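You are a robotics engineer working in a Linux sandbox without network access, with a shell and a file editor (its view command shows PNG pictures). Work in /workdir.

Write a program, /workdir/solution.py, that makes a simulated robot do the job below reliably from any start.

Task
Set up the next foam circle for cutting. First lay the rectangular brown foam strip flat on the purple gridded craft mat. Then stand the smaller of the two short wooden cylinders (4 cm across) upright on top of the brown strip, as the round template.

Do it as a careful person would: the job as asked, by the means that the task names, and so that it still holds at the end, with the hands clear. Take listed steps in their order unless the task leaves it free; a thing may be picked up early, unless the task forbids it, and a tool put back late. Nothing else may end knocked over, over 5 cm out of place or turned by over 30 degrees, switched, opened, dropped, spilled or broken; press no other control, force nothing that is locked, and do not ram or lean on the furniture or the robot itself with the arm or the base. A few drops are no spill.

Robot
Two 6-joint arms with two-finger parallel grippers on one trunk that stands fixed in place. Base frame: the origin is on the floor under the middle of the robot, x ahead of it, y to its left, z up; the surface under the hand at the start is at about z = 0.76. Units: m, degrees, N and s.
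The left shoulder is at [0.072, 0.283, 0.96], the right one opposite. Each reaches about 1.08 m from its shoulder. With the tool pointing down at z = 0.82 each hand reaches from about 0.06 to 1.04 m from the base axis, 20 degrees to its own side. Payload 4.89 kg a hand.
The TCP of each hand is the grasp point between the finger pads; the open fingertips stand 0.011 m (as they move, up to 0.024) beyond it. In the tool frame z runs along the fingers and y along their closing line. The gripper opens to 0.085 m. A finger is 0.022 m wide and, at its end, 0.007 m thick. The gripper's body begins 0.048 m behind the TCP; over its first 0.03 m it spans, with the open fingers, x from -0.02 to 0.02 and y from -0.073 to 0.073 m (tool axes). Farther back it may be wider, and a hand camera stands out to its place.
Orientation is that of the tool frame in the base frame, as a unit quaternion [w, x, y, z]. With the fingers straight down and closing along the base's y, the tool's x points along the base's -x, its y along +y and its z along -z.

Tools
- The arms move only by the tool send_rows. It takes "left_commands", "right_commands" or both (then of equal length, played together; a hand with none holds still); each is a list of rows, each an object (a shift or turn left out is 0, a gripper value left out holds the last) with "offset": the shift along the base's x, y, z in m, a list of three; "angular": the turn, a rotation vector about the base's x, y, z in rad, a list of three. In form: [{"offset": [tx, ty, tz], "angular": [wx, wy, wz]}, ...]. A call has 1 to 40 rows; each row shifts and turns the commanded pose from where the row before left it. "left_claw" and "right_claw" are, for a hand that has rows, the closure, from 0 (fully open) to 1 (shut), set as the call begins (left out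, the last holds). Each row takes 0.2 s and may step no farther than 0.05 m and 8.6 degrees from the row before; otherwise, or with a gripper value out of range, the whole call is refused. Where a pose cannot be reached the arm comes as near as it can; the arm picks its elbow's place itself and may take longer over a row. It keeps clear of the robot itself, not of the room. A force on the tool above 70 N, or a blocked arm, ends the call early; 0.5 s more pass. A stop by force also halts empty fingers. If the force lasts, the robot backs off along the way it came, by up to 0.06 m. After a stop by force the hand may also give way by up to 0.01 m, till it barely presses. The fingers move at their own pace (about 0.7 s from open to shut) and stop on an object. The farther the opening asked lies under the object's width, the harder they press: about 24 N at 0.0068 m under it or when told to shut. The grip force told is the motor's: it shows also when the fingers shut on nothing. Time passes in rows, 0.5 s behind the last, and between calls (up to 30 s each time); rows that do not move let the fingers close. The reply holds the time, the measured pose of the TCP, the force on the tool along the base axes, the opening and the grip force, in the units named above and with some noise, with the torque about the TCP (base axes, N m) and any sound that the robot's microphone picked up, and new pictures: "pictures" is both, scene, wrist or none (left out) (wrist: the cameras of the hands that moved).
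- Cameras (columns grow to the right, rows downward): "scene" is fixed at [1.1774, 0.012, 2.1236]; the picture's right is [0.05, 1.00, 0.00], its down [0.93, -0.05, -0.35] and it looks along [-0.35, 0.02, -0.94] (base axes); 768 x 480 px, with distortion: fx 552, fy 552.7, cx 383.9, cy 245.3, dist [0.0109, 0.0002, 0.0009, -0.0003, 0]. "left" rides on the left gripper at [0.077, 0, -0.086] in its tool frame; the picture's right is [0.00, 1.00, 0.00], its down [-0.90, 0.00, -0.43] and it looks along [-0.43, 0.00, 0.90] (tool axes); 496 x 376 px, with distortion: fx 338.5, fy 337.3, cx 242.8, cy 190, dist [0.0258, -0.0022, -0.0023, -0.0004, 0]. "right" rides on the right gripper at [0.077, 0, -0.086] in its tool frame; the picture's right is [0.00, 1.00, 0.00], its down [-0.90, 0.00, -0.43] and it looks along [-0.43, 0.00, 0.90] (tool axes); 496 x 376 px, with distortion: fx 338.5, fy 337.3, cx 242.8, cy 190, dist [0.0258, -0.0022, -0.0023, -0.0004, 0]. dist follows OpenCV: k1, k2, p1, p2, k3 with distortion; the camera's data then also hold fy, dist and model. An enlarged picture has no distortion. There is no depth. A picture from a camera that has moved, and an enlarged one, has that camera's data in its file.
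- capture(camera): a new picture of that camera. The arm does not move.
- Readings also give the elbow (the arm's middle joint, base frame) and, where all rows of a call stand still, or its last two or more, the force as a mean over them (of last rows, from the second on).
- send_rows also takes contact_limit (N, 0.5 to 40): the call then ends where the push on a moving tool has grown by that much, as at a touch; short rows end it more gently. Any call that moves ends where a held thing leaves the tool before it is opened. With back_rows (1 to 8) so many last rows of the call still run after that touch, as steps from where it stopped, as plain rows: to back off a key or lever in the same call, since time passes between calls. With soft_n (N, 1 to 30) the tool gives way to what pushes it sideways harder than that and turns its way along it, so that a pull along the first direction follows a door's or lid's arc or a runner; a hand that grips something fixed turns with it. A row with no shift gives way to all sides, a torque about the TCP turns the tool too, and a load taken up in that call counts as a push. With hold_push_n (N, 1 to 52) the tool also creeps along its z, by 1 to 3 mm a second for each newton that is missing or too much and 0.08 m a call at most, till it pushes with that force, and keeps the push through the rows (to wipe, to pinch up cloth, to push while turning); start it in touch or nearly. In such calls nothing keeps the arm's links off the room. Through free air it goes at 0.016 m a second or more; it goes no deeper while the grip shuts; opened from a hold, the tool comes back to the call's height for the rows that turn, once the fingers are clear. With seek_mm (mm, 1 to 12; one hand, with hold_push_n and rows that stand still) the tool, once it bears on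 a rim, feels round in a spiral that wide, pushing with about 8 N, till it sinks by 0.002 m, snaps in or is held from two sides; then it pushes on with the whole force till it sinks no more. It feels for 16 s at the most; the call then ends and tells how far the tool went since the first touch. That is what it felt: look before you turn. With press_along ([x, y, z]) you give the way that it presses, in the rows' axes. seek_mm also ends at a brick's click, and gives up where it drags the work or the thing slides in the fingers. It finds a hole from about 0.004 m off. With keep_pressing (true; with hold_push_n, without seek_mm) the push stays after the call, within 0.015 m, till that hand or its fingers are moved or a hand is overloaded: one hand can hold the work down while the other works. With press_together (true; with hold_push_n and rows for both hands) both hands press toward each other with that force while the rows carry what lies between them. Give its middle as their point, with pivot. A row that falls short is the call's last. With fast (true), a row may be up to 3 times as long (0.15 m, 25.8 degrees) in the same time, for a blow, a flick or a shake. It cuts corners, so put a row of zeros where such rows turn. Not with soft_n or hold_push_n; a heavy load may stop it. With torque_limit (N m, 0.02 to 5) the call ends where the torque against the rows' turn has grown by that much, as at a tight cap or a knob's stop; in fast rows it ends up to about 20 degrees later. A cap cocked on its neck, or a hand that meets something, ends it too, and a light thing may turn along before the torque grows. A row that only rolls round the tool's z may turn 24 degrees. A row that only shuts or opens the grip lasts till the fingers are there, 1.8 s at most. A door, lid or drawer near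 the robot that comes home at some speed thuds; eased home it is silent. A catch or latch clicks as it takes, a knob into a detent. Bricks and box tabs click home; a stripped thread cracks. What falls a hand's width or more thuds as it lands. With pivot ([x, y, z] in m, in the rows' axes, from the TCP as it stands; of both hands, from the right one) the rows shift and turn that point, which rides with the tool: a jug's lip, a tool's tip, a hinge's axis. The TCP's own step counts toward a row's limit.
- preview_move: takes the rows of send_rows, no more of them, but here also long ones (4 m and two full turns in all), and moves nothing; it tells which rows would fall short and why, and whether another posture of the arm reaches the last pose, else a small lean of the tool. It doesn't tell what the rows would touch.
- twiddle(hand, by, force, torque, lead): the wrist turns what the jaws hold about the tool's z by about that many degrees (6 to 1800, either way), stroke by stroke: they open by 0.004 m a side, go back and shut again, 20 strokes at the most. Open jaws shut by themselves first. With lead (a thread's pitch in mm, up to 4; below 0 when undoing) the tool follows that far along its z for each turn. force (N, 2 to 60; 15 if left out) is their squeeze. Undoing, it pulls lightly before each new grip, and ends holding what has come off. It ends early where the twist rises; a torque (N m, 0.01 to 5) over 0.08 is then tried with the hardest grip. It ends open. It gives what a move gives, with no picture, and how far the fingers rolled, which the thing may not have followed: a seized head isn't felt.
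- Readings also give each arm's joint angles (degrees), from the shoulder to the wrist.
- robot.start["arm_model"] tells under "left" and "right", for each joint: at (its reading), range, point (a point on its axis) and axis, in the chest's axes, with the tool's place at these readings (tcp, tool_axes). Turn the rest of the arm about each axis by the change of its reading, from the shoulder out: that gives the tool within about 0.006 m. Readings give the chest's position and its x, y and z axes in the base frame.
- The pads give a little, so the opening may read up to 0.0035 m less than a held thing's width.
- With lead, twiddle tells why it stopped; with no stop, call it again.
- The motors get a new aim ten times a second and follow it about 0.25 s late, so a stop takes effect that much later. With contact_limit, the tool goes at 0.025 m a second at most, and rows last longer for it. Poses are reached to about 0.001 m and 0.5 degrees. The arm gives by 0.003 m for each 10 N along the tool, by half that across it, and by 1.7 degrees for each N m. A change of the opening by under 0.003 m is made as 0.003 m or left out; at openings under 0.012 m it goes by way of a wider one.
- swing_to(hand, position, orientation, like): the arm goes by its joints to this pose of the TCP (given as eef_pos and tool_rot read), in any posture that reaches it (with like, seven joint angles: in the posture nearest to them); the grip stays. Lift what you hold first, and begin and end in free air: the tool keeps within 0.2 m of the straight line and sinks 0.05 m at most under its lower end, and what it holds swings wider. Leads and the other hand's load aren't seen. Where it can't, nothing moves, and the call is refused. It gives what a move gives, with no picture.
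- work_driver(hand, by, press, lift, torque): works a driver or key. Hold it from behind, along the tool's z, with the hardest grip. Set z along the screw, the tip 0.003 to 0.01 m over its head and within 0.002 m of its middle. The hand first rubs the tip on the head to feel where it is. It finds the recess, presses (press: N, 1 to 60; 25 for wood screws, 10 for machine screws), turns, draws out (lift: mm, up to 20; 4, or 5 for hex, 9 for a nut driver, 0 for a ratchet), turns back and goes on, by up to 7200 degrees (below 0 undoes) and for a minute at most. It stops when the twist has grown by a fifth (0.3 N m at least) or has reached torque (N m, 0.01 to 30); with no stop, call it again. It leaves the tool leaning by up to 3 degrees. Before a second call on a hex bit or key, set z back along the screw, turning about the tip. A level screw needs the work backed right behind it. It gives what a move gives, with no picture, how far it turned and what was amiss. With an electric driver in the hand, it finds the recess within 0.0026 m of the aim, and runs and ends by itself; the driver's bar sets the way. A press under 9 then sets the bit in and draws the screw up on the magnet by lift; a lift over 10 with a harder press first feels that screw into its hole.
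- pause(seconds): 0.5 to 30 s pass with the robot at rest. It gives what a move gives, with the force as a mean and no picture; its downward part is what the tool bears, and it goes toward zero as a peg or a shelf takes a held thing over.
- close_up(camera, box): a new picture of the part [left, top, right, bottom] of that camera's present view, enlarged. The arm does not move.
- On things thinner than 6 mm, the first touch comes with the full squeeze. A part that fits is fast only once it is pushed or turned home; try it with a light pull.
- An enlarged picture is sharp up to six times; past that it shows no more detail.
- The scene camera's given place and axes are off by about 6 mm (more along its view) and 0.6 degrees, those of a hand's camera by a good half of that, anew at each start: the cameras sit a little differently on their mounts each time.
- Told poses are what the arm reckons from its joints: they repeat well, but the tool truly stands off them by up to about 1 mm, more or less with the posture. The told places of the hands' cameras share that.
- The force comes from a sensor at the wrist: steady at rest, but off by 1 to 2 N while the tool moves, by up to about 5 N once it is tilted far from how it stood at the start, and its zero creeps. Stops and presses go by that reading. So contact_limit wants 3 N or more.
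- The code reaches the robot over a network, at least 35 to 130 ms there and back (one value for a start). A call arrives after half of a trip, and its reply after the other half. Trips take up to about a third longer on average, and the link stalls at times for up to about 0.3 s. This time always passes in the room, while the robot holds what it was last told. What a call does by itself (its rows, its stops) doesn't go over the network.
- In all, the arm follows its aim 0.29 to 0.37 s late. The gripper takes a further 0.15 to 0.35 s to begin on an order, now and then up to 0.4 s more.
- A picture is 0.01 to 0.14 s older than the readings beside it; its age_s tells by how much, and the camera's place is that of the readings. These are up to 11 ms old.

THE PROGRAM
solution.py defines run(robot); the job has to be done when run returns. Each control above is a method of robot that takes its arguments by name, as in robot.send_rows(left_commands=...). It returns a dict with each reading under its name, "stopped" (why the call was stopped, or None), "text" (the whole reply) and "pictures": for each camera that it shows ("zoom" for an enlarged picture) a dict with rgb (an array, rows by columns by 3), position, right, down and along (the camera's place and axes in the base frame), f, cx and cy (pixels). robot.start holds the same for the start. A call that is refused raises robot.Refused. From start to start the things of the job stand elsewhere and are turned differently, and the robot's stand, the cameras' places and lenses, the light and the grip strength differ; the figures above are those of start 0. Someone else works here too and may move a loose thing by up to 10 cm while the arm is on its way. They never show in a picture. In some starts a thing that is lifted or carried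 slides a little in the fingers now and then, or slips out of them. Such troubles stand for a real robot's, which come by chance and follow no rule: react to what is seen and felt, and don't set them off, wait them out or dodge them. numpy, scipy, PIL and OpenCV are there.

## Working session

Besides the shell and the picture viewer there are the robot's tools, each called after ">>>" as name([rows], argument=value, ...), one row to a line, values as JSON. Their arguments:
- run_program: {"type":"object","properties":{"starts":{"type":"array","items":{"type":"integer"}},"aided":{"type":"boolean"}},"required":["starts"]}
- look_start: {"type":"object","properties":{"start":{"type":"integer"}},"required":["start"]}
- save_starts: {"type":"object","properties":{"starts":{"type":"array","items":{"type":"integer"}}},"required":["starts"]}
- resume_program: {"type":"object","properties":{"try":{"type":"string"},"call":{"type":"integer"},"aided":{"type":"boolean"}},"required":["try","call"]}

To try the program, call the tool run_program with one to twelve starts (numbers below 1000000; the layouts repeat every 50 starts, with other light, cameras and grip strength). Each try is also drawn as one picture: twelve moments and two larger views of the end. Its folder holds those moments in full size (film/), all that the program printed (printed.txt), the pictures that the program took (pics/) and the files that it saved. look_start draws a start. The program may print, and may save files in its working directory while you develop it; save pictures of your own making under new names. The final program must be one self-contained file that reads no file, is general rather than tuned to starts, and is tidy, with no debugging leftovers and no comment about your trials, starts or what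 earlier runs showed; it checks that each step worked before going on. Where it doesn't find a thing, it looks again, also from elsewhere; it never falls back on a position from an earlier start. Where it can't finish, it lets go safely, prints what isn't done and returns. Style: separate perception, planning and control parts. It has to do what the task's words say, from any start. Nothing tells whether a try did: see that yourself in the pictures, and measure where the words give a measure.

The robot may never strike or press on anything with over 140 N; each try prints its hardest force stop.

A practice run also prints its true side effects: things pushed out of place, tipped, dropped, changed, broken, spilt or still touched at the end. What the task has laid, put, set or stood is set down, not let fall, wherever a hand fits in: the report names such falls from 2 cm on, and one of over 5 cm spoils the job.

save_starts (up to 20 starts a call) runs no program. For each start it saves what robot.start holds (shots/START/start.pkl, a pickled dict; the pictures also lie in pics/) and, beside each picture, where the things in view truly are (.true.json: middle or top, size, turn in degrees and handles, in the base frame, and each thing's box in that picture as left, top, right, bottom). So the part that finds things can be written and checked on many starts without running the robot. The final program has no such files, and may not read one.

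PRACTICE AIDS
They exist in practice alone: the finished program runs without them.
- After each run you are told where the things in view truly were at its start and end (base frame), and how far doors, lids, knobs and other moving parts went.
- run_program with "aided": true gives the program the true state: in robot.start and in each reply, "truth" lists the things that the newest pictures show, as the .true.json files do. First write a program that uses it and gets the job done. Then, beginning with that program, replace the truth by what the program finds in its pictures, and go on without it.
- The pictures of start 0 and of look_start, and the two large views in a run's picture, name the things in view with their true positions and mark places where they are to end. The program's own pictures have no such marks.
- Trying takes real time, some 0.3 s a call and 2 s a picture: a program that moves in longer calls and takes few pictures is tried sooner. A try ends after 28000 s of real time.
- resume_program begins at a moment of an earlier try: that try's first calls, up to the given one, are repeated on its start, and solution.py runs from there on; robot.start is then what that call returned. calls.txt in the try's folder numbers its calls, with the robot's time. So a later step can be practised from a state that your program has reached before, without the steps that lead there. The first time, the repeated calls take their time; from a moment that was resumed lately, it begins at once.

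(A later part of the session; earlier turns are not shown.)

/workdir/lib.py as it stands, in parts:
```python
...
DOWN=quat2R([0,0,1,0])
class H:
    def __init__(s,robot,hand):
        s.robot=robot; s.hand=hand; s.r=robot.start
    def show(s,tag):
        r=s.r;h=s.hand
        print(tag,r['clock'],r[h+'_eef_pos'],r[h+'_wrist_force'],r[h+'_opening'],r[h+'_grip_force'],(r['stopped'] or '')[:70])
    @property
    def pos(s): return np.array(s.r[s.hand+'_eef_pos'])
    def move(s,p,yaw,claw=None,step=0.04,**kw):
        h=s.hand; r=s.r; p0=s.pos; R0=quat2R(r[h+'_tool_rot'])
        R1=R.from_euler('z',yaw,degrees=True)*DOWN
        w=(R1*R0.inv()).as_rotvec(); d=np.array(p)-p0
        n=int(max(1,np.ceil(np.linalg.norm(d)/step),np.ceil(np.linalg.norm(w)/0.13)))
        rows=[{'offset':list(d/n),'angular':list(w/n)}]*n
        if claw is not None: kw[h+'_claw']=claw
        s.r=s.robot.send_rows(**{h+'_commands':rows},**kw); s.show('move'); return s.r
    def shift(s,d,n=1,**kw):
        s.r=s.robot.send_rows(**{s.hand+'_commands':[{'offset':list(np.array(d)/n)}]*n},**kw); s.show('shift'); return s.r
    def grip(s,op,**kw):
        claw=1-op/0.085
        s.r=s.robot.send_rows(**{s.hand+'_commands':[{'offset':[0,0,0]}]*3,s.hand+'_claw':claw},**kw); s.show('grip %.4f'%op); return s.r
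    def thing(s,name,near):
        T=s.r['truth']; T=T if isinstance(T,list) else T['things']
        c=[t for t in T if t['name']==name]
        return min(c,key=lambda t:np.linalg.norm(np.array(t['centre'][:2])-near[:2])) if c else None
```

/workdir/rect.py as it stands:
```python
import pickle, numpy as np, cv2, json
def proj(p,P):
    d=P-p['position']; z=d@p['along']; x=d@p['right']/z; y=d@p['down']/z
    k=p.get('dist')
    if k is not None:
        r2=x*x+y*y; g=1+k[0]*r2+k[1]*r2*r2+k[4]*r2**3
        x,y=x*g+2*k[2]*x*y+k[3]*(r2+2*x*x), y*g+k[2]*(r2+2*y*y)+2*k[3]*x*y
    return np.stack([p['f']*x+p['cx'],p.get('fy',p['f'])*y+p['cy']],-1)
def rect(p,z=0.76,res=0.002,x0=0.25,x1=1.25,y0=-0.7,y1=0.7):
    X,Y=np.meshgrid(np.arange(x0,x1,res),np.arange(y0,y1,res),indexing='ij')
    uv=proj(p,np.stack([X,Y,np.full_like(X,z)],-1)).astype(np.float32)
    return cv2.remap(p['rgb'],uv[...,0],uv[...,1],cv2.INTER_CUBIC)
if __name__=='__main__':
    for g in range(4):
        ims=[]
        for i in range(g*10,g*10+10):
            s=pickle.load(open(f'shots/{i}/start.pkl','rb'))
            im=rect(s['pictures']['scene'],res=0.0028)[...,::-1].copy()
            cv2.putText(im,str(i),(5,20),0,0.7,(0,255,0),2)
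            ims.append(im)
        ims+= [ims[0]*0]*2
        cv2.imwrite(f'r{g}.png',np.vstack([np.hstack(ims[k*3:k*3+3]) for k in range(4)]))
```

>>> run_program(starts=[0], aided=true)

```text
start 0: the program ran to its end; ended at 117 s after 80 calls; force stops 0; side effects: none; picture: runs/005_start0/film.png
truly, at the start (base frame, m): foam strip middle [0.501, -0.02, 0.761], turned -49.0 degrees; gridded craft mat middle [0.984, 0.008, 0.765], turned -89.0 degrees; small wooden cake tier middle [0.605, 0.295, 0.77], turned 64.0 degrees; green foam scrap middle [0.76, 0.247, 0.765], turned -90.0 degrees; pink foam scrap middle [0.783, 0.23, 0.765], turned -90.0 degrees; pencil middle [0.864, 0.396, 0.763], turned -1.0 degrees; right mouse button middle [0.876, 0.282, 0.776], turned to -0.0 degrees (shut 0.0, open 1.0); scroll wheel middle [0.873, 0.27, 0.777], turned to 0.0 degrees (shut 0.0, open 360.0); left mouse button middle [0.879, 0.258, 0.776], turned to -0.0 degrees (shut 0.0, open 1.0); computer mouse middle [0.904, 0.273, 0.776], turned -83.0 degrees; foam strip middle [0.729, -0.335, 0.761], turned -91.0 degrees; floss bobbin middle [0.921, 0.423, 0.763], turned -30.0 degrees; foam strip middle [0.725, -0.39, 0.761], turned -87.0 degrees; foam disc middle [0.837, -0.32, 0.765], turned -90.0 degrees; doll plate middle [0.837, -0.32, 0.765], turned -90.0 degrees; foam cookie middle [0.815, -0.395, 0.761], turned -90.0 degrees
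truly, at the end (base frame, m): foam strip middle [0.504, -0.019, 0.761], turned -49.0 degrees; gridded craft mat middle [0.984, 0.008, 0.765], turned -89.0 degrees; small wooden cake tier middle [0.605, 0.295, 0.77], turned 64.0 degrees; green foam scrap middle [0.76, 0.247, 0.765], turned -90.0 degrees; pink foam scrap middle [0.783, 0.23, 0.765], turned -90.0 degrees; pencil middle [0.864, 0.396, 0.763], turned -1.0 degrees; right mouse button middle [0.876, 0.282, 0.776], turned to -0.0 degrees (shut 0.0, open 1.0); scroll wheel middle [0.873, 0.27, 0.777], turned to 0.0 degrees (shut 0.0, open 360.0); left mouse button middle [0.879, 0.258, 0.776], turned to -0.0 degrees (shut 0.0, open 1.0); computer mouse middle [0.904, 0.273, 0.776], turned -83.0 degrees; floss bobbin middle [0.921, 0.423, 0.763], turned -30.0 degrees; foam strip middle [0.729, -0.335, 0.761], turned -91.0 degrees; embroidery hoop middle [0.96, 0.613, 0.769], turned -70.0 degrees; index card middle [0.715, 0.71, 0.761], turned -86.0 degrees; desk pad calendar middle [0.954, 0.066, 0.762], turned -90.0 degrees; foam strip middle [0.725, -0.39, 0.761], turned -87.0 degrees
truly, parts that move: right mouse button turns from 0 (shut) to 1 (open) degrees: -0 at the start, -0 to -0 on the way, -0 at the end; scroll wheel turns from 0 (shut) to 360 (open) degrees: 0 at the start, 0 to 0 on the way, 0 at the end; left mouse button turns from 0 (shut) to 1 (open) degrees: -0 at the start, -0 to -0 on the way, -0 at the end
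473 0.0 
grip 0.0400 75.6 [0.5042, -0.019, 0.7836] [-1.3, -1.9, 7.4] 0.0408 1.0 
shift 77.3 [0.504, -0.0183, 0.8017] [-0.5, -0.3, -0.7] 0.0401 0.2 
  >>> [0.504, -0.019, 0.761] -49.0 0
move 78.5 [0.5039, -0.0194, 0.7841] [-1.3, -1.8, 5.1] 0.0403 0.6 
grip 0.0520 80.4 [0.5039, -0.0195, 0.7844] [-0.2, -0.5, 0.5] 0.0521 0.1 
shift 81.3 [0.5041, -0.0194, 0.7931] [0.0, -0.3, -0.3] 0.0521 0.1 
=== lift -0.003 op 0.041
move 82.8 [0.504, -0.0184, 0.7897] [-0.1, -0.3, 0.1] 0.0473 0.2 
move 84.7 [0.504, -0.0192, 0.7817] [-0.5, -0.3, 1.0] 0.0473 0.1 stopped in row 7 (right hand): the force on the tool changed by as muc
shift 85.6 [0.504, -0.0193, 0.7815] [-1.9, -1.3, 7.3] 0.0475 1.0 
grip 0.0410 87.3 [0.5046, -0.0194, 0.784] [-1.6, -2.5, 12.8] 0.0401 6.0 
shift 89.0 [0.504, -0.0194, 0.7985] [-0.2, -0.1, -0.2] 0.0408 0.0 
  >>> [0.504, -0.019, 0.761] -49.0 0
move 90.1 [0.5041, -0.0188, 0.784] [-1.1, -0.6, 2.7] 0.0408 0.1 
grip 0.0520 91.8 [0.5041, -0.0188, 0.784] [-0.1, -0.2, 0.3] 0.0521 0.0 
shift 92.7 [0.5043, -0.019, 0.7936] [-0.1, -0.3, -0.4] 0.0521 0.1 
=== lift -0.003 op 0.039
move 94.2 [0.5046, -0.0188, 0.7901] [-0.1, -0.4, 0.4] 0.0468 0.1 
move 96.2 [0.5046, -0.0189, 0.7815] [-0.4, -0.3, 0.6] 0.0468 0.0 stopped in row 7 (right hand): the force on the tool changed by as muc
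shift 97.1 [0.5046, -0.0189, 0.7814] [-2.3, -1.6, 7.4] 0.0473 0.4 
grip 0.0390 98.8 [0.5047, -0.0183, 0.7845] [-2.7, -2.1, 13.1] 0.0379 2.6 
shift 100.5 [0.5045, -0.0192, 0.7985] [0.0, -0.3, -0.3] 0.0403 0.1 
  >>> [0.504, -0.019, 0.761] -49.0 0
move 101.6 [0.5054, -0.0189, 0.7841] [-0.6, -0.1, 2.2] 0.0403 0.3 
grip 0.0520 103.3 [0.5055, -0.0186, 0.7832] [0.1, 0.0, 0.3] 0.0523 0.0 
shift 104.2 [0.5057, -0.0186, 0.7939] [-0.3, -0.2, -0.9] 0.0523 0.0 
=== lift -0.006 op 0.038
move 105.7 [0.5046, -0.0188, 0.7893] [-0.1, -0.5, -0.1] 0.0475 0.0 
move 107.7 [0.5042, -0.0187, 0.7816] [-0.3, -0.3, 1.2] 0.0475 0.4 stopped in row 7 (right hand): the force on the tool changed by as muc
shift 109.4 [0.5051, -0.0189, 0.7805] [-2.6, -1.4, 11.3] 0.0509 2.1 
grip 0.0380 111.7 [0.5053, -0.0184, 0.7839] [-5.1, -3.9, 21.6] 0.0391 5.0 
shift 113.0 [0.505, -0.0184, 0.7919] [-0.4, 0.1, -0.7] 0.0372 0.1 stopped in row 5 (right hand): the held thing left the tool; the comma
  >>> [0.504, -0.019, 0.761] -49.0 0
move 114.0 [0.5048, -0.0195, 0.7847] [-0.7, -0.4, 3.7] 0.0372 0.2 
grip 0.0520 115.7 [0.5048, -0.0193, 0.7839] [0.1, -0.1, 0.0] 0.0523 0.1 
shift 116.6 [0.5051, -0.019, 0.7939] [-0.2, -0.6, -0.5] 0.0523 0.1
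```

```bash
cd /workdir; d=$(ls -d runs/* | tail -1); awk '/===/{n=0} {n++; if(n==1||(n>=3&&n<=7))print}' $d/printed.txt | cut -c1-100
```

```text
=== lift 0.0005 op 0.043
move 4.6 [0.501, -0.0194, 0.7815] [-0.1, -0.1, 0.9] 0.0473 0.1 stopped in row 7 (right hand): the fo
shift 5.5 [0.501, -0.0194, 0.7815] [0.0, -0.4, 0.3] 0.0473 0.2 
grip 0.0430 7.2 [0.5012, -0.0195, 0.782] [0.1, -0.7, 1.8] 0.0437 0.8 
shift 8.9 [0.5013, -0.0197, 0.8017] [-0.3, -0.2, -0.7] 0.0432 0.1 
  >>> [0.501, -0.02, 0.761] -49.0 0
=== lift 0.0005 op 0.042
move 16.1 [0.5011, -0.0203, 0.7814] [-0.2, -0.2, 0.7] 0.0473 0.0 stopped in row 7 (right hand): the 
shift 17.1 [0.5011, -0.0203, 0.7814] [-0.2, -0.1, 0.2] 0.0473 0.1 
grip 0.0420 18.6 [0.5013, -0.0201, 0.7821] [0.2, -0.6, 2.4] 0.0427 0.7 
shift 20.2 [0.5011, -0.0203, 0.8021] [0.0, 0.0, -0.7] 0.0425 0.1 
  >>> [0.501, -0.02, 0.761] -49.0 0
=== lift 0.0005 op 0.041
move 27.2 [0.5009, -0.0196, 0.7814] [-0.4, -0.5, 0.8] 0.0473 0.0 stopped in row 7 (right hand): the 
shift 28.2 [0.5009, -0.0196, 0.7814] [-0.4, -0.5, 0.4] 0.0473 0.1 
grip 0.0410 29.9 [0.5009, -0.0196, 0.7823] [-0.9, 0.6, 2.7] 0.0415 0.2 
shift 31.6 [0.5011, -0.0198, 0.8025] [-0.2, -0.3, -0.5] 0.0413 0.1 
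  >>> [0.501, -0.021, 0.761] -49.0 0
=== lift 0.0005 op 0.04
move 38.6 [0.5011, -0.0209, 0.7817] [-0.4, -0.3, 1.0] 0.0475 0.0 stopped in row 7 (right hand): the 
shift 39.5 [0.5011, -0.0209, 0.7817] [-0.3, -0.1, 0.8] 0.0475 0.0 
grip 0.0400 41.4 [0.5008, -0.0204, 0.7842] [-1.0, -0.9, 5.5] 0.0391 2.8 
shift 42.4 [0.5009, -0.0203, 0.7919] [-0.5, -0.2, -0.5] 0.0413 0.0 stopped in row 3 (right hand): th
  >>> [0.501, -0.021, 0.761] -49.0 0
=== lift -0.0005 op 0.042
move 49.4 [0.5017, -0.0213, 0.7813] [0.2, -0.2, 0.7] 0.0473 0.3 stopped in row 6 (right hand): the f
shift 50.3 [0.5016, -0.0213, 0.7813] [0.1, 0.0, 0.5] 0.0473 0.1 
grip 0.0420 52.0 [0.5015, -0.0211, 0.7828] [-0.7, -1.2, 4.8] 0.0415 5.2 
shift 53.7 [0.5013, -0.0212, 0.8009] [0.1, -0.4, -0.7] 0.0425 0.1 
  >>> [0.501, -0.021, 0.761] -49.0 0
=== lift -0.0005 op 0.041
move 60.8 [0.5012, -0.021, 0.7815] [-0.5, 0.1, 0.7] 0.0475 0.1 stopped in row 7 (right hand): the fo
shift 61.7 [0.5012, -0.021, 0.7815] [0.0, 0.2, 0.8] 0.0475 0.1 
grip 0.0410 64.2 [0.5009, -0.0208, 0.7837] [-0.9, -0.4, 8.9] 0.0391 10.7 
shift 65.9 [0.5003, -0.021, 0.8013] [-0.1, -0.4, -0.7] 0.0408 0.1 
  >>> [0.5, -0.016, 0.776] -55.0 47
=== lift -0.0005 op 0.04
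move 73.0 [0.5042, -0.0187, 0.7816] [-0.4, 0.1, 1.2] 0.0473 0.1 stopped in row 7 (right hand): the f
shift 73.9 [0.5042, -0.0187, 0.7816] [-0.3, 0.2, 0.6] 0.0473 0.0 
grip 0.0400 75.6 [0.5042, -0.019, 0.7836] [-1.3, -1.9, 7.4] 0.0408 1.0 
shift 77.3 [0.504, -0.0183, 0.8017] [-0.5, -0.3, -0.7] 0.0401 0.2 
  >>> [0.504, -0.019, 0.761] -49.0 0
=== lift -0.003 op 0.041
move 84.7 [0.504, -0.0192, 0.7817] [-0.5, -0.3, 1.0] 0.0473 0.1 stopped in row 7 (right hand): the f
shift 85.6 [0.504, -0.0193, 0.7815] [-1.9, -1.3, 7.3] 0.0475 1.0 
grip 0.0410 87.3 [0.5046, -0.0194, 0.784] [-1.6, -2.5, 12.8] 0.0401 6.0 
shift 89.0 [0.504, -0.0194, 0.7985] [-0.2, -0.1, -0.2] 0.0408 0.0 
  >>> [0.504, -0.019, 0.761] -49.0 0
=== lift -0.003 op 0.039
move 96.2 [0.5046, -0.0189, 0.7815] [-0.4, -0.3, 0.6] 0.0468 0.0 stopped in row 7 (right hand): the 
shift 97.1 [0.5046, -0.0189, 0.7814] [-2.3, -1.6, 7.4] 0.0473 0.4 
grip 0.0390 98.8 [0.5047, -0.0183, 0.7845] [-2.7, -2.1, 13.1] 0.0379 2.6 
shift 100.5 [0.5045, -0.0192, 0.7985] [0.0, -0.3, -0.3] 0.0403 0.1 
  >>> [0.504, -0.019, 0.761] -49.0 0
=== lift -0.006 op 0.038
move 107.7 [0.5042, -0.0187, 0.7816] [-0.3, -0.3, 1.2] 0.0475 0.4 stopped in row 7 (right hand): the
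shift 109.4 [0.5051, -0.0189, 0.7805] [-2.6, -1.4, 11.3] 0.0509 2.1 
grip 0.0380 111.7 [0.5053, -0.0184, 0.7839] [-5.1, -3.9, 21.6] 0.0391 5.0 
shift 113.0 [0.505, -0.0184, 0.7919] [-0.4, 0.1, -0.7] 0.0372 0.1 stopped in row 5 (right hand): the
  >>> [0.504, -0.019, 0.761] -49.0 0
```

```bash
cd /workdir; cat lib.py > solution.py; cat >> solution.py <<'E'
def run(robot):
    T=robot.start['truth']; T=T if isinstance(T,list) else T['things']
    st=[t for t in T if t['name']=='foam strip'][0]
    c=np.array(st['centre']); h=H(robot,'left' if c[1]>0 else 'right')
    for k,(lift,op) in enumerate(((0.0012,0.0408),(0.0012,0.0404),(0.0012,0.040),(0.0012,0.0396),(0.0009,0.0407),(0.0009,0.0403),(0.0009,0.0399),(0.0016,0.0406),(0.0016,0.0402))):
        print('=== lift',lift,'op',op)
        yaw=(st['yaw'])%180-90
        h.move([c[0],c[1],0.79],yaw,claw=1-0.046/0.085)
        h.move([c[0],c[1],0.775],yaw,step=0.002,contact_limit=3)
        h.shift([0,0,lift])
        if k==2: robot.close_up(camera=h.hand,box=[150,215,350,315])
        h.grip(op)
        if k==2: robot.close_up(camera=h.hand,box=[150,215,350,315])
        h.shift([0,0,0.02],n=5,pictures='wrist')
        st=h.thing('foam strip',c); print('  >>>',st['centre'],st['yaw'],st['tilt'])
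        h.move([c[0],c[1],0.7845],yaw,step=0.01)
        h.grip(0.052)
        h.shift([0,0,0.01],n=1,pictures='wrist')
        st=h.thing('foam strip',c); c=np.array(st['centre'])
    for i in range(60): print('.'*60)
E
```

```text
(no output)
```

>>> run_program(starts=[1], aided=true)

```text
start 1: the program ran to its end; ended at 108 s after 74 calls; force stops 0; side effects: none; picture: runs/006_start1/film.png
truly, at the start (base frame, m): foam strip middle [0.6, 0.012, 0.761], turned 58.0 degrees; gridded craft mat middle [0.983, -0.042, 0.765], turned -89.0 degrees; small wooden cake tier middle [0.579, -0.14, 0.77], turned 99.0 degrees; foam strip middle [0.729, -0.385, 0.761], turned -91.0 degrees; green foam scrap middle [0.76, 0.197, 0.765], turned -90.0 degrees; foam strip middle [0.725, -0.44, 0.761], turned -87.0 degrees; pink foam scrap middle [0.783, 0.18, 0.765], turned -90.0 degrees; foam disc middle [0.837, -0.37, 0.765], turned -90.0 degrees; doll plate middle [0.837, -0.37, 0.765], turned -90.0 degrees; foam cookie middle [0.815, -0.445, 0.761], turned -90.0 degrees; scroll wheel middle [0.873, 0.22, 0.777], turned to 0.0 degrees (shut 0.0, open 360.0); right mouse button middle [0.876, 0.232, 0.776], turned to -0.0 degrees (shut 0.0, open 1.0); pencil middle [0.864, 0.346, 0.763], turned -1.0 degrees; left mouse button middle [0.879, 0.208, 0.776], turned to -0.0 degrees (shut 0.0, open 1.0); punch lever middle [0.767, -0.615, 0.847], turned to -0.0 degrees (shut 0.0, open 20.0); punch ram middle [0.74, -0.615, 0.816], slid to 0.0 (shut 0.0, open 0.022)
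truly, at the end (base frame, m): foam strip middle [0.602, 0.015, 0.761], turned 58.0 degrees; gridded craft mat middle [0.983, -0.042, 0.765], turned -89.0 degrees; small wooden cake tier middle [0.579, -0.14, 0.77], turned 99.0 degrees; green foam scrap middle [0.76, 0.197, 0.765], turned -90.0 degrees; pink foam scrap middle [0.783, 0.18, 0.765], turned -90.0 degrees; foam strip middle [0.729, -0.385, 0.761], turned -91.0 degrees; foam strip middle [0.725, -0.44, 0.761], turned -87.0 degrees; left mouse button middle [0.879, 0.208, 0.776], turned to -0.0 degrees (shut 0.0, open 1.0); right mouse button middle [0.876, 0.232, 0.776], turned to -0.0 degrees (shut 0.0, open 1.0); desk pad calendar middle [0.954, 0.016, 0.762], turned -90.0 degrees; foam disc middle [0.837, -0.37, 0.765], turned -90.0 degrees; doll plate middle [0.837, -0.37, 0.765], turned -90.0 degrees; foam cookie middle [0.815, -0.445, 0.761], turned -90.0 degrees; computer mouse middle [0.904, 0.223, 0.776], turned -83.0 degrees; punch lever middle [0.767, -0.615, 0.847], turned to -0.0 degrees (shut 0.0, open 20.0); punch ram middle [0.74, -0.615, 0.816], slid to 0.0 (shut 0.0, open 0.022)
truly, parts that move: scroll wheel turns from 0 (shut) to 360 (open) degrees: 0 at the start, 0 to 0 on the way, 0 at the end; right mouse button turns from 0 (shut) to 1 (open) degrees: -0 at the start, -0 to -0 on the way, -0 at the end; left mouse button turns from 0 (shut) to 1 (open) degrees: -0 at the start, -0 to -0 on the way, -0 at the end; punch lever turns from 0 (shut) to 20 (open) degrees: -0 at the start, -0 to -0 on the way, -0 at the end; punch ram slides from 0 (shut) to 22 (open) mm: 0 at the start, 0 to 0 on the way, 0 at the end
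...........................................................
............................................................
............................................................
............................................................
............................................................
............................................................
............................................................
............................................................
............................................................
............................................................
............................................................
............................................................
............................................................
............................................................
............................................................
............................................................
............................................................
............................................................
............................................................
............................................................
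............................................................
............................................................
............................................................
............................................................
............................................................
............................................................
............................................................
............................................................
............................................................
............................................................
............................................................
............................................................
............................................................
............................................................
............................................................
............................................................
............................................................
............................................................
............................................................
............................................................
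............................................................
```

```bash
cd /workdir; d=$(ls -d runs/* | tail -1); awk '/===/{n=0} {n++; if(n==1||(n>=3&&n<=7))print}' $d/printed.txt | cut -c1-80; python3 - $d <<'E'
import cv2,glob,numpy as np,sys
fs=sorted(glob.glob(sys.argv[1]+'/pics/*zoom.png'))
ims=[cv2.convertScaleAbs(cv2.imread(f),alpha=2.2) for f in fs]
print(ims[0].shape)
cv2.imwrite('/workdir/m1.png',np.vstack(ims))
E
```

```text
=== lift 0.0012 op 0.0408
move 4.7 [0.6007, 0.0117, 0.7818] [0.1, 0.5, 0.8] 0.0464 0.0 stopped in row 6 (l
shift 5.6 [0.6004, 0.0119, 0.7828] [-0.3, 0.0, 0.0] 0.0464 0.1 
grip 0.0408 7.3 [0.6004, 0.0117, 0.7833] [-0.1, -0.5, 1.6] 0.0418 0.9 
shift 9.1 [0.6002, 0.0118, 0.8032] [0.1, 0.2, -0.4] 0.041 0.0 
  >>> [0.6, 0.012, 0.761] 58.0 0
=== lift 0.0012 op 0.0404
move 16.4 [0.5997, 0.0119, 0.7819] [0.0, 0.1, 0.9] 0.0464 0.0 stopped in row 7 (
shift 17.3 [0.5995, 0.0117, 0.7826] [0.0, 0.2, 0.6] 0.0464 0.1 
grip 0.0404 19.1 [0.5998, 0.0118, 0.7838] [-0.1, 0.5, 2.7] 0.0403 0.5 
shift 20.8 [0.5992, 0.0119, 0.8031] [0.3, 0.3, -0.5] 0.0403 0.1 
  >>> [0.6, 0.012, 0.761] 58.0 0
=== lift 0.0012 op 0.04
move 28.3 [0.5998, 0.0118, 0.7819] [-0.2, 0.1, 0.7] 0.0464 0.1 stopped in row 7 
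shift 29.2 [0.6, 0.0117, 0.7828] [-0.3, 0.2, 0.2] 0.0464 0.0 
grip 0.0400 31.5 [0.6, 0.0116, 0.7845] [-0.4, 0.5, 4.9] 0.0389 1.7 
shift 33.4 [0.6, 0.0118, 0.8027] [-0.4, 0.6, 0.0] 0.0407 0.1 
  >>> [0.6, 0.012, 0.761] 58.0 0
=== lift 0.0012 op 0.0396
move 40.9 [0.6002, 0.0119, 0.782] [0.3, -0.2, 1.3] 0.0461 0.1 stopped in row 7 (
shift 41.8 [0.6002, 0.012, 0.783] [0.1, -0.1, 0.5] 0.0461 0.0 
grip 0.0396 43.8 [0.6003, 0.0122, 0.7842] [-0.5, 0.6, 3.0] 0.04 0.6 
shift 45.5 [0.6, 0.0121, 0.8026] [-0.4, 0.2, -0.5] 0.04 0.1 
  >>> [0.6, 0.013, 0.761] 58.0 0
=== lift 0.0009 op 0.0407
move 52.8 [0.5999, 0.013, 0.782] [-0.1, -0.5, 0.8] 0.0461 0.1 stopped in row 6 (
shift 53.7 [0.6, 0.0127, 0.7831] [-0.2, -0.4, 0.4] 0.0461 0.1 
grip 0.0407 55.4 [0.5999, 0.0125, 0.7836] [-0.7, -1.1, 1.5] 0.041 0.6 
shift 57.2 [0.5996, 0.0134, 0.8029] [-0.4, 0.2, -0.1] 0.0407 0.0 
  >>> [0.6, 0.014, 0.761] 58.0 0
=== lift 0.0009 op 0.0403
move 64.5 [0.5998, 0.0136, 0.7821] [0.4, -0.2, 1.2] 0.0461 0.1 stopped in row 7 
shift 65.4 [0.5998, 0.0136, 0.7831] [0.3, -0.1, 0.7] 0.0461 0.0 
grip 0.0403 67.2 [0.6001, 0.0136, 0.784] [-0.1, 0.4, 3.5] 0.0403 1.5 
shift 68.9 [0.6, 0.0137, 0.8027] [-0.3, -0.1, -0.5] 0.04 0.0 
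  >>> [0.601, 0.014, 0.761] 58.0 0
=== lift 0.0009 op 0.0399
move 76.3 [0.6013, 0.0143, 0.7821] [-0.2, 0.1, 0.9] 0.0461 0.0 stopped in row 7 
shift 77.2 [0.6013, 0.0142, 0.783] [-0.3, -0.1, 0.4] 0.0461 0.0 
grip 0.0399 78.9 [0.6012, 0.0139, 0.7842] [-0.5, 0.0, 3.1] 0.0403 1.0 
shift 80.7 [0.6008, 0.0139, 0.8027] [-0.3, 0.4, -0.2] 0.04 0.0 
  >>> [0.601, 0.014, 0.761] 58.0 0
=== lift 0.0016 op 0.0406
move 88.0 [0.601, 0.0138, 0.782] [-0.2, 0.0, 1.0] 0.0461 0.0 stopped in row 6 (l
shift 88.9 [0.6009, 0.0139, 0.7838] [-0.1, -0.2, 0.4] 0.0461 0.0 
grip 0.0406 90.6 [0.6009, 0.0139, 0.7839] [-0.1, -0.2, 0.7] 0.041 0.1 
shift 92.3 [0.6008, 0.0137, 0.8034] [-0.2, 0.0, -0.4] 0.041 0.1 
  >>> [0.601, 0.014, 0.761] 58.0 0
=== lift 0.0016 op 0.0402
move 99.8 [0.6012, 0.0144, 0.7823] [0.0, 0.0, 1.4] 0.0461 0.0 stopped in row 6 (
shift 100.7 [0.6011, 0.0143, 0.7838] [-0.1, 0.3, -0.3] 0.0461 0.2 
grip 0.0402 102.5 [0.6011, 0.0142, 0.7842] [-0.2, -0.3, 0.6] 0.0403 0.4 
shift 104.2 [0.6009, 0.0145, 0.8037] [-0.5, -0.2, -0.3] 0.04 0.0 
  >>> [0.601, 0.015, 0.761] 58.0 0
(375, 496, 3)
```

View /workdir/m1.png

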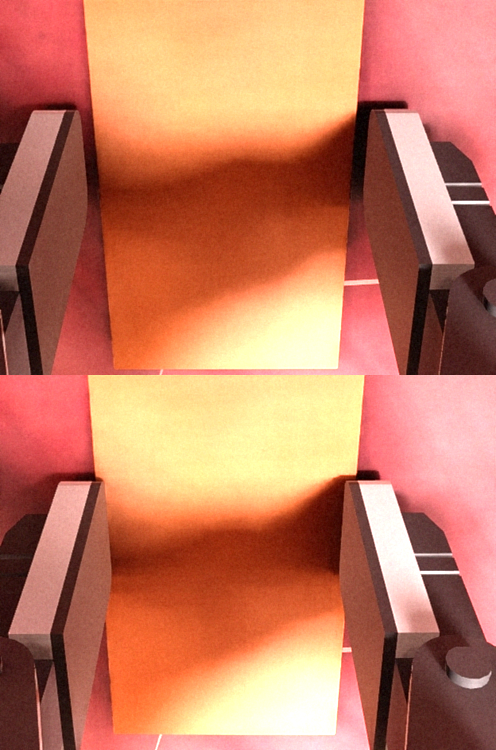

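```bash
cd /workdir; python3 - <<'E'
s=open('lib.py').read()
s=s.replace("def move(s,p,yaw,claw=None,step=0.04,**kw):","def move(s,p,yaw,claw=None,step=0.04,pitch=0,roll=0,**kw):")
s=s.replace("R1=R.from_euler('z',yaw,degrees=True)*DOWN","R1=rot(yaw,pitch,roll)")
s=s.replace("class H:","def rot(yaw,pitch=0,roll=0): return R.from_euler('ZYX',[yaw,pitch,roll],degrees=True)*DOWN\nLOG=open('log.txt','w')\ndef print(*a): LOG.write(' '.join(map(str,a))+'\\n'); LOG.flush()\nclass H:")
open('lib.py','w').write(s)
E
cat lib.py > solution.py; cat >> solution.py <<'E'
def run(robot):
    T=robot.start['truth']; T=T if isinstance(T,list) else T['things']
    st=[t for t in T if t['name']=='foam strip'][0]
    c=np.array(st['centre']); h=H(robot,'left' if c[1]>0 else 'right')
    for k,(pitch,lift,op) in enumerate(((10,0.0008,0.039),(20,0.0008,0.039),(20,0.0008,0.036),(35,0.0007,0.040),(35,0.0007,0.037),(50,0.0006,0.040),(50,0.0006,0.037),(60,0.0005,0.040),(60,0.0005,0.037))):
        print('=== pitch',pitch,'lift',lift,'op',op)
        yaw=(st['yaw'])%180-90
        pitch=-pitch   # fingers point forward, camera on top?
        Rt=rot(yaw,pitch); 
        corners=[Rt.apply([sx*0.011,0,0.0225]) for sx in (-1,1)]
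        low=min(corners,key=lambda v:v[2])
        p=np.array([c[0],c[1],0.76])-low
        h.move(p+[0,0,0.012],yaw,pitch=pitch,claw=1-0.047/0.085)
        h.move(p-[0,0,0.006],yaw,pitch=pitch,step=0.002,contact_limit=3)
        print('   expected',p[2]); z=h.pos[2]
        h.shift([0,0,lift])
        h.grip(op)
        h.shift([0,0,0.02],n=5,pictures='wrist')
        st=h.thing('foam strip',c); print('  >>>',st['centre'],st['yaw'],st['tilt'])
        h.move([p[0],p[1],z+0.002],yaw,pitch=pitch,step=0.01)
        h.grip(0.052)
        h.shift([0,0,0.02],n=1,pictures='wrist')
        st=h.thing('foam strip',c); c=np.array(st['centre'])
E
sed -i 's/pitch=-pitch .*/pitch=pitch/' solution.py
python3 -c "
from lib import *
import builtins
builtins.print(rot(0,30).apply([0,0,1]), rot(0,30).apply([0.077,0,-0.086]))"
```

```text
[-0.5        0.        -0.8660254] [-0.02368396  0.          0.11297818]
```

>>> run_program(starts=[0], aided=true)

```text
start 0: the program ran to its end; ended at 109 s after 72 calls; force stops 0; side effects: none; picture: runs/007_start0/film.png
truly, at the start (base frame, m): foam strip middle [0.501, -0.02, 0.761], turned -49.0 degrees; gridded craft mat middle [0.984, 0.008, 0.765], turned -89.0 degrees; small wooden cake tier middle [0.605, 0.295, 0.77], turned 64.0 degrees; green foam scrap middle [0.76, 0.247, 0.765], turned -90.0 degrees; pink foam scrap middle [0.783, 0.23, 0.765], turned -90.0 degrees; pencil middle [0.864, 0.396, 0.763], turned -1.0 degrees; right mouse button middle [0.876, 0.282, 0.776], turned to -0.0 degrees (shut 0.0, open 1.0); scroll wheel middle [0.873, 0.27, 0.777], turned to 0.0 degrees (shut 0.0, open 360.0); left mouse button middle [0.879, 0.258, 0.776], turned to -0.0 degrees (shut 0.0, open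 1.0); computer mouse middle [0.904, 0.273, 0.776], turned -83.0 degrees; foam strip middle [0.729, -0.335, 0.761], turned -91.0 degrees; floss bobbin middle [0.921, 0.423, 0.763], turned -30.0 degrees; foam strip middle [0.725, -0.39, 0.761], turned -87.0 degrees; foam disc middle [0.837, -0.32, 0.765], turned -90.0 degrees; doll plate middle [0.837, -0.32, 0.765], turned -90.0 degrees; foam cookie middle [0.815, -0.395, 0.761], turned -90.0 degrees
truly, at the end (base frame, m): foam strip middle [0.498, -0.019, 0.761], turned -48.0 degrees; gridded craft mat middle [0.984, 0.008, 0.765], turned -89.0 degrees; small wooden cake tier middle [0.605, 0.295, 0.77], turned 64.0 degrees; green foam scrap middle [0.76, 0.247, 0.765], turned -90.0 degrees; pink foam scrap middle [0.783, 0.23, 0.765], turned -90.0 degrees; pencil middle [0.864, 0.396, 0.763], turned -1.0 degrees; right mouse button middle [0.876, 0.282, 0.776], turned to -0.0 degrees (shut 0.0, open 1.0); scroll wheel middle [0.873, 0.27, 0.777], turned to 0.0 degrees (shut 0.0, open 360.0); left mouse button middle [0.879, 0.258, 0.776], turned to -0.0 degrees (shut 0.0, open 1.0); computer mouse middle [0.904, 0.273, 0.776], turned -83.0 degrees; floss bobbin middle [0.921, 0.423, 0.763], turned -30.0 degrees; foam strip middle [0.729, -0.335, 0.761], turned -91.0 degrees; embroidery hoop middle [0.96, 0.613, 0.769], turned -70.0 degrees; index card middle [0.715, 0.71, 0.761], turned -86.0 degrees; desk pad calendar middle [0.954, 0.066, 0.762], turned -90.0 degrees; clear sewing ruler middle [1.052, 0.483, 0.761], turned -89.0 degrees
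truly, parts that move: right mouse button turns from 0 (shut) to 1 (open) degrees: -0 at the start, -0 to -0 on the way, -0 at the end; scroll wheel turns from 0 (shut) to 360 (open) degrees: 0 at the start, 0 to 0 on the way, 0 at the end; left mouse button turns from 0 (shut) to 1 (open) degrees: -0 at the start, -0 to -0 on the way, -0 at the end
```

```bash
cd /workdir; d=$(ls -d runs/* | tail -1); ls $d; awk '/===/{n=0} {n++; if(n==1||(n>=3&&n<=8))print}' $(find $d -name log.txt) | cut -c1-90
```

```text
calls.txt
film
film.png
log.txt
pics
printed.txt
solution.py
=== pitch 10 lift 0.0008 op 0.039
move 5.1 [0.4962, -0.0243, 0.783] [0.1, 0.3, 0.7] 0.0473 0.1 stopped in row 9 (right hand)
   expected 0.784068304397111
shift 6.0 [0.4962, -0.0246, 0.7841] [-0.2, -0.1, 0.2] 0.0473 0.1 
grip 0.0390 7.7 [0.4962, -0.0246, 0.7841] [-0.2, 0.1, 0.1] 0.042 7.1 
shift 9.4 [0.4959, -0.0246, 0.804] [0.2, -0.1, -0.9] 0.042 7.2 
  >>> [0.501, -0.021, 0.78] -49.0 1
=== pitch 20 lift 0.0008 op 0.039
move 17.1 [0.4994, -0.0226, 0.7837] [0.2, 0.0, 0.0] 0.0475 0.1 stopped in row 9 (right han
   expected 0.7849053055442653
shift 18.0 [0.4992, -0.0227, 0.7848] [-0.1, -0.3, -0.5] 0.0475 0.0 
grip 0.0390 19.7 [0.4994, -0.0226, 0.785] [0.0, 0.3, 0.6] 0.042 6.8 
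shift 21.4 [0.5003, -0.0228, 0.805] [0.0, -0.4, -0.9] 0.042 6.6 
  >>> [0.501, -0.022, 0.779] -48.0 0
=== pitch 20 lift 0.0008 op 0.036
move 29.0 [0.4978, -0.0237, 0.784] [0.1, 0.2, 0.7] 0.0475 0.0 stopped in row 9 (right hand
   expected 0.7849053055442653
shift 29.9 [0.498, -0.0237, 0.7851] [-0.2, 0.0, -0.2] 0.0475 0.1 
grip 0.0360 31.6 [0.498, -0.0237, 0.7851] [-0.1, 0.0, -0.1] 0.042 18.4 
shift 33.4 [0.4977, -0.0237, 0.804] [0.1, -0.4, -0.9] 0.042 18.2 
  >>> [0.5, -0.022, 0.778] -48.0 0
=== pitch 35 lift 0.0007 op 0.04
move 40.7 [0.504, -0.0187, 0.7838] [-0.6, -0.6, 0.5] 0.0473 0.0 stopped in row 8 (right ha
   expected 0.7847402617963638
shift 41.6 [0.5041, -0.0186, 0.785] [-0.1, -0.2, -0.6] 0.0473 0.0 
grip 0.0400 43.3 [0.5041, -0.0186, 0.7852] [-0.5, 0.1, 0.5] 0.0415 3.2 
shift 45.0 [0.504, -0.0187, 0.8047] [0.0, -0.1, -0.9] 0.0415 3.4 
  >>> [0.501, -0.022, 0.779] -48.0 0
=== pitch 35 lift 0.0007 op 0.037
move 52.6 [0.5031, -0.0193, 0.7841] [-0.2, -0.2, 0.4] 0.0468 0.5 stopped in row 9 (right h
   expected 0.7847402617963638
shift 53.5 [0.503, -0.0193, 0.7851] [-0.1, -0.6, -0.4] 0.0468 0.1 
grip 0.0370 55.2 [0.503, -0.0193, 0.7851] [-0.1, -0.3, -0.3] 0.042 14.6 
shift 56.9 [0.503, -0.0194, 0.8043] [0.4, -0.2, -1.1] 0.042 14.0 
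  >>> [0.5, -0.022, 0.779] -48.0 0
=== pitch 50 lift 0.0006 op 0.04
move 64.4 [0.5077, -0.0158, 0.7823] [-0.3, -0.2, 0.0] 0.0473 0.1 stopped in row 9 (right h
   expected 0.7828892100922559
shift 65.3 [0.5077, -0.0158, 0.7823] [-0.2, -0.3, -0.5] 0.0473 0.1 
grip 0.0400 67.4 [0.5076, -0.016, 0.7831] [-0.1, -0.2, -0.7] 0.042 4.9 
shift 69.1 [0.5076, -0.0158, 0.8029] [0.2, -0.1, -1.1] 0.042 4.5 
  >>> [0.5, -0.023, 0.779] -48.0 1
=== pitch 50 lift 0.0006 op 0.037
move 76.8 [0.5078, -0.015, 0.7822] [-0.1, -0.2, 0.2] 0.0468 0.3 stopped in row 9 (right ha
   expected 0.7828892100922559
shift 77.7 [0.5078, -0.015, 0.7823] [0.0, -0.1, 0.0] 0.0468 0.1 
grip 0.0370 79.4 [0.5079, -0.0149, 0.7838] [-0.2, -0.2, -0.3] 0.042 14.2 
shift 81.0 [0.5078, -0.0148, 0.8025] [-0.2, -0.3, -1.2] 0.0355 0.1 stopped in row 5 (right
  >>> [0.5, -0.021, 0.761] -49.0 0
=== pitch 60 lift 0.0005 op 0.04
move 88.2 [0.5101, -0.0087, 0.7804] [-0.1, -0.2, 0.2] 0.0475 0.0 stopped in row 9 (right h
   expected 0.7807762794416289
shift 89.1 [0.5101, -0.0087, 0.7804] [0.1, -0.1, -0.3] 0.0475 0.4 
grip 0.0400 91.0 [0.5091, -0.0085, 0.7811] [-0.3, -0.1, -0.6] 0.042 6.8 
shift 92.7 [0.5097, -0.0084, 0.8015] [-0.5, -0.5, -1.2] 0.042 6.8 
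  >>> [0.499, -0.019, 0.78] -47.0 0
=== pitch 60 lift 0.0005 op 0.037
move 100.4 [0.5081, -0.009, 0.7804] [-0.2, -0.2, -0.3] 0.0468 0.8 stopped in row 9 (right 
   expected 0.7807762794416289
shift 101.3 [0.508, -0.0088, 0.7804] [-0.4, -0.5, -0.5] 0.0468 0.0 
grip 0.0370 103.2 [0.5082, -0.0089, 0.7807] [-0.5, -0.2, -0.6] 0.042 14.1 
shift 104.9 [0.5081, -0.009, 0.8012] [-0.5, -0.3, -1.5] 0.042 13.7 
  >>> [0.498, -0.019, 0.78] -47.0 0
```

```bash
cd /workdir; cat > stats.py <<'E'
import json,pickle,numpy as np,cv2
from rect import proj
np.set_printoptions(precision=2,suppress=True,linewidth=200)
def samp(p,P,r):
    g=np.linspace(-r,r,9); X,Y=np.meshgrid(g,g)
    uv=proj(p,np.stack([X+P[0],Y+P[1],X*0+P[2]],-1)).astype(np.float32)
    h,w=p['rgb'].shape[:2]
    if uv.min()<0 or uv[...,0].max()>w-1 or uv[...,1].max()>h-1: return None
    return np.median(cv2.remap(p['rgb'],uv[...,0],uv[...,1],cv2.INTER_LINEAR).reshape(-1,3),0)
def f(c):
    l=np.log(c+4.); return np.array([l[0]-l[1],l[1]-l[2],l.mean()])
D={}
for i in range(40):
    s=pickle.load(open(f'shots/{i}/start.pkl','rb'))
    t=json.load(open(f'shots/{i}/pics/000_scene.true.json'))['things']
    m=np.array(t[1]['centre']); o=m-[0.984,0.008,0.765]
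    pts=dict(strip=(t[0]['centre'],.01),cyl=(np.array(t[2]['centre'])+[0,0,.01],.007),mat=(m+[-.06,0,0],.04),
      tan=(o+[.725,-.39,.762],.01),pink=(o+[.729,-.335,.762],.01),cookie=(o+[.815,-.395,.762],.005),white=(o+[1.02,.21,.764],.02),scrap=(o+[1.055,-.045,.767],.003),
      big=(o+[.83,-.49,.785],.008),table=(o+[.6,0,.76],.15),cloth=(o+[.95,.6,.77],.04),paper=(o+[.98,-.62,.76],.03))
    for cam in ('scene','left','right'):
        p=s['pictures'][cam]
        for k,(P,r) in pts.items():
            c=samp(p,P,r)
            if c is not None: D.setdefault((cam=='scene',k),[]).append((i,c))
for key in sorted(D):
    F=np.array([f(c) for i,c in D[key]])
    print(key,len(F),'rg',np.percentile(F[:,0],[0,10,50,90,100]),'gb',np.percentile(F[:,1],[0,10,50,90,100]),'L',np.exp(np.percentile(F[:,2],[0,10,50,90,100])).round())
E
python3 stats.py; python3 -c "
import cv2,numpy as np
a=[cv2.resize(cv2.imread(f'r{g}.png')[:1080],None,fx=.62,fy=.62,interpolation=cv2.INTER_AREA) for g in (0,2,3)]
cv2.imwrite('m1.png',np.vstack([np.hstack(a[:2]),np.hstack([a[2],a[2]*0])]))"
```

```text
(False, 'big') 24 rg [0.17 0.19 0.23 0.4  0.51] gb [-0.16 -0.13  0.19  0.27  0.34] L [ 11.  17. 131. 165. 185.]
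(False, 'cloth') 5 rg [0.09 0.15 0.31 0.4  0.44] gb [-0.09 -0.08  0.    0.07  0.1 ] L [ 12.  18.  40. 112. 199.]
(False, 'cookie') 37 rg [0.22 0.26 0.36 0.4  0.43] gb [-0.15 -0.04  0.51  0.58  0.68] L [ 18.  22. 117. 137. 170.]
(False, 'cyl') 25 rg [0.1  0.15 0.22 0.31 0.35] gb [0.17 0.18 0.23 0.33 0.38] L [ 82.  95. 143. 203. 224.]
(False, 'mat') 16 rg [0.11 0.12 0.24 0.45 0.59] gb [-0.17 -0.14 -0.03  0.06  0.18] L [ 10.  12.  34. 161. 190.]
(False, 'paper') 4 rg [0.1  0.1  0.23 0.44 0.48] gb [-0.12 -0.1  -0.04 -0.01  0.  ] L [  9.  10.  18.  99. 190.]
(False, 'pink') 38 rg [0.23 0.56 0.63 0.68 0.78] gb [-0.16 -0.14 -0.08 -0.04  0.04] L [ 34. 103. 150. 169. 196.]
(False, 'scrap') 9 rg [0.14 0.17 0.29 0.4  0.55] gb [0.   0.   0.   0.29 0.29] L [  5.   7.  10. 159. 166.]
(False, 'strip') 18 rg [0.54 0.55 0.57 0.65 0.77] gb [0.33 0.34 0.39 0.5  0.61] L [ 46.  71.  82.  97. 112.]
(False, 'tan') 37 rg [0.05 0.12 0.17 0.24 0.3 ] gb [-0.12  0.21  0.27  0.31  0.39] L [ 18. 120. 171. 194. 228.]
(False, 'white') 6 rg [0.03 0.04 0.07 0.08 0.08] gb [-0.09 -0.07 -0.04 -0.01  0.  ] L [211. 214. 227. 243. 246.]
(True, 'big') 34 rg [-0.26  0.16  0.22  0.27  0.33] gb [-0.17  0.16  0.24  0.3   0.36] L [ 57. 124. 145. 178. 217.]
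(True, 'cloth') 31 rg [-0.    0.04  0.11  0.13  0.21] gb [-0.14 -0.07 -0.04  0.    0.03] L [ 66. 189. 219. 247. 258.]
(True, 'cookie') 37 rg [0.29 0.32 0.39 0.6  1.11] gb [-0.1   0.24  0.5   0.58  0.63] L [ 32.  59. 104. 125. 139.]
(True, 'cyl') 40 rg [0.03 0.14 0.22 0.29 0.35] gb [-0.07  0.14  0.22  0.34  0.38] L [ 86.  92. 143. 201. 240.]
(True, 'mat') 40 rg [0.04 0.09 0.13 0.19 0.23] gb [-0.17 -0.15 -0.11 -0.06 -0.04] L [140. 149. 167. 193. 203.]
(True, 'paper') 31 rg [0.05 0.06 0.1  0.16 0.19] gb [-0.13 -0.11 -0.08 -0.03 -0.02] L [154. 164. 182. 215. 223.]
(True, 'pink') 39 rg [-0.22  0.58  0.66  0.71  0.84] gb [-0.16 -0.15 -0.1  -0.05  0.07] L [ 32. 121. 140. 168. 218.]
(True, 'scrap') 40 rg [0.08 0.12 0.17 0.22 0.26] gb [-0.08  0.1   0.24  0.3   0.33] L [141. 153. 173. 200. 214.]
(True, 'strip') 40 rg [0.48 0.56 0.62 0.69 0.77] gb [0.3  0.35 0.42 0.54 0.6 ] L [48. 62. 71. 89. 97.]
(True, 'table') 40 rg [0.2  0.41 0.56 0.7  0.78] gb [-0.13 -0.09 -0.04  0.02  0.12] L [ 46.  57.  72.  89. 130.]
(True, 'tan') 39 rg [-0.26  0.13  0.17  0.22  0.3 ] gb [-0.2   0.2   0.28  0.33  0.41] L [ 39. 131. 159. 191. 200.]
(True, 'white') 36 rg [-0.07 -0.    0.02  0.08  0.12] gb [-0.06 -0.04  0.    0.02  0.04] L [209. 224. 247. 259. 259.]
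```

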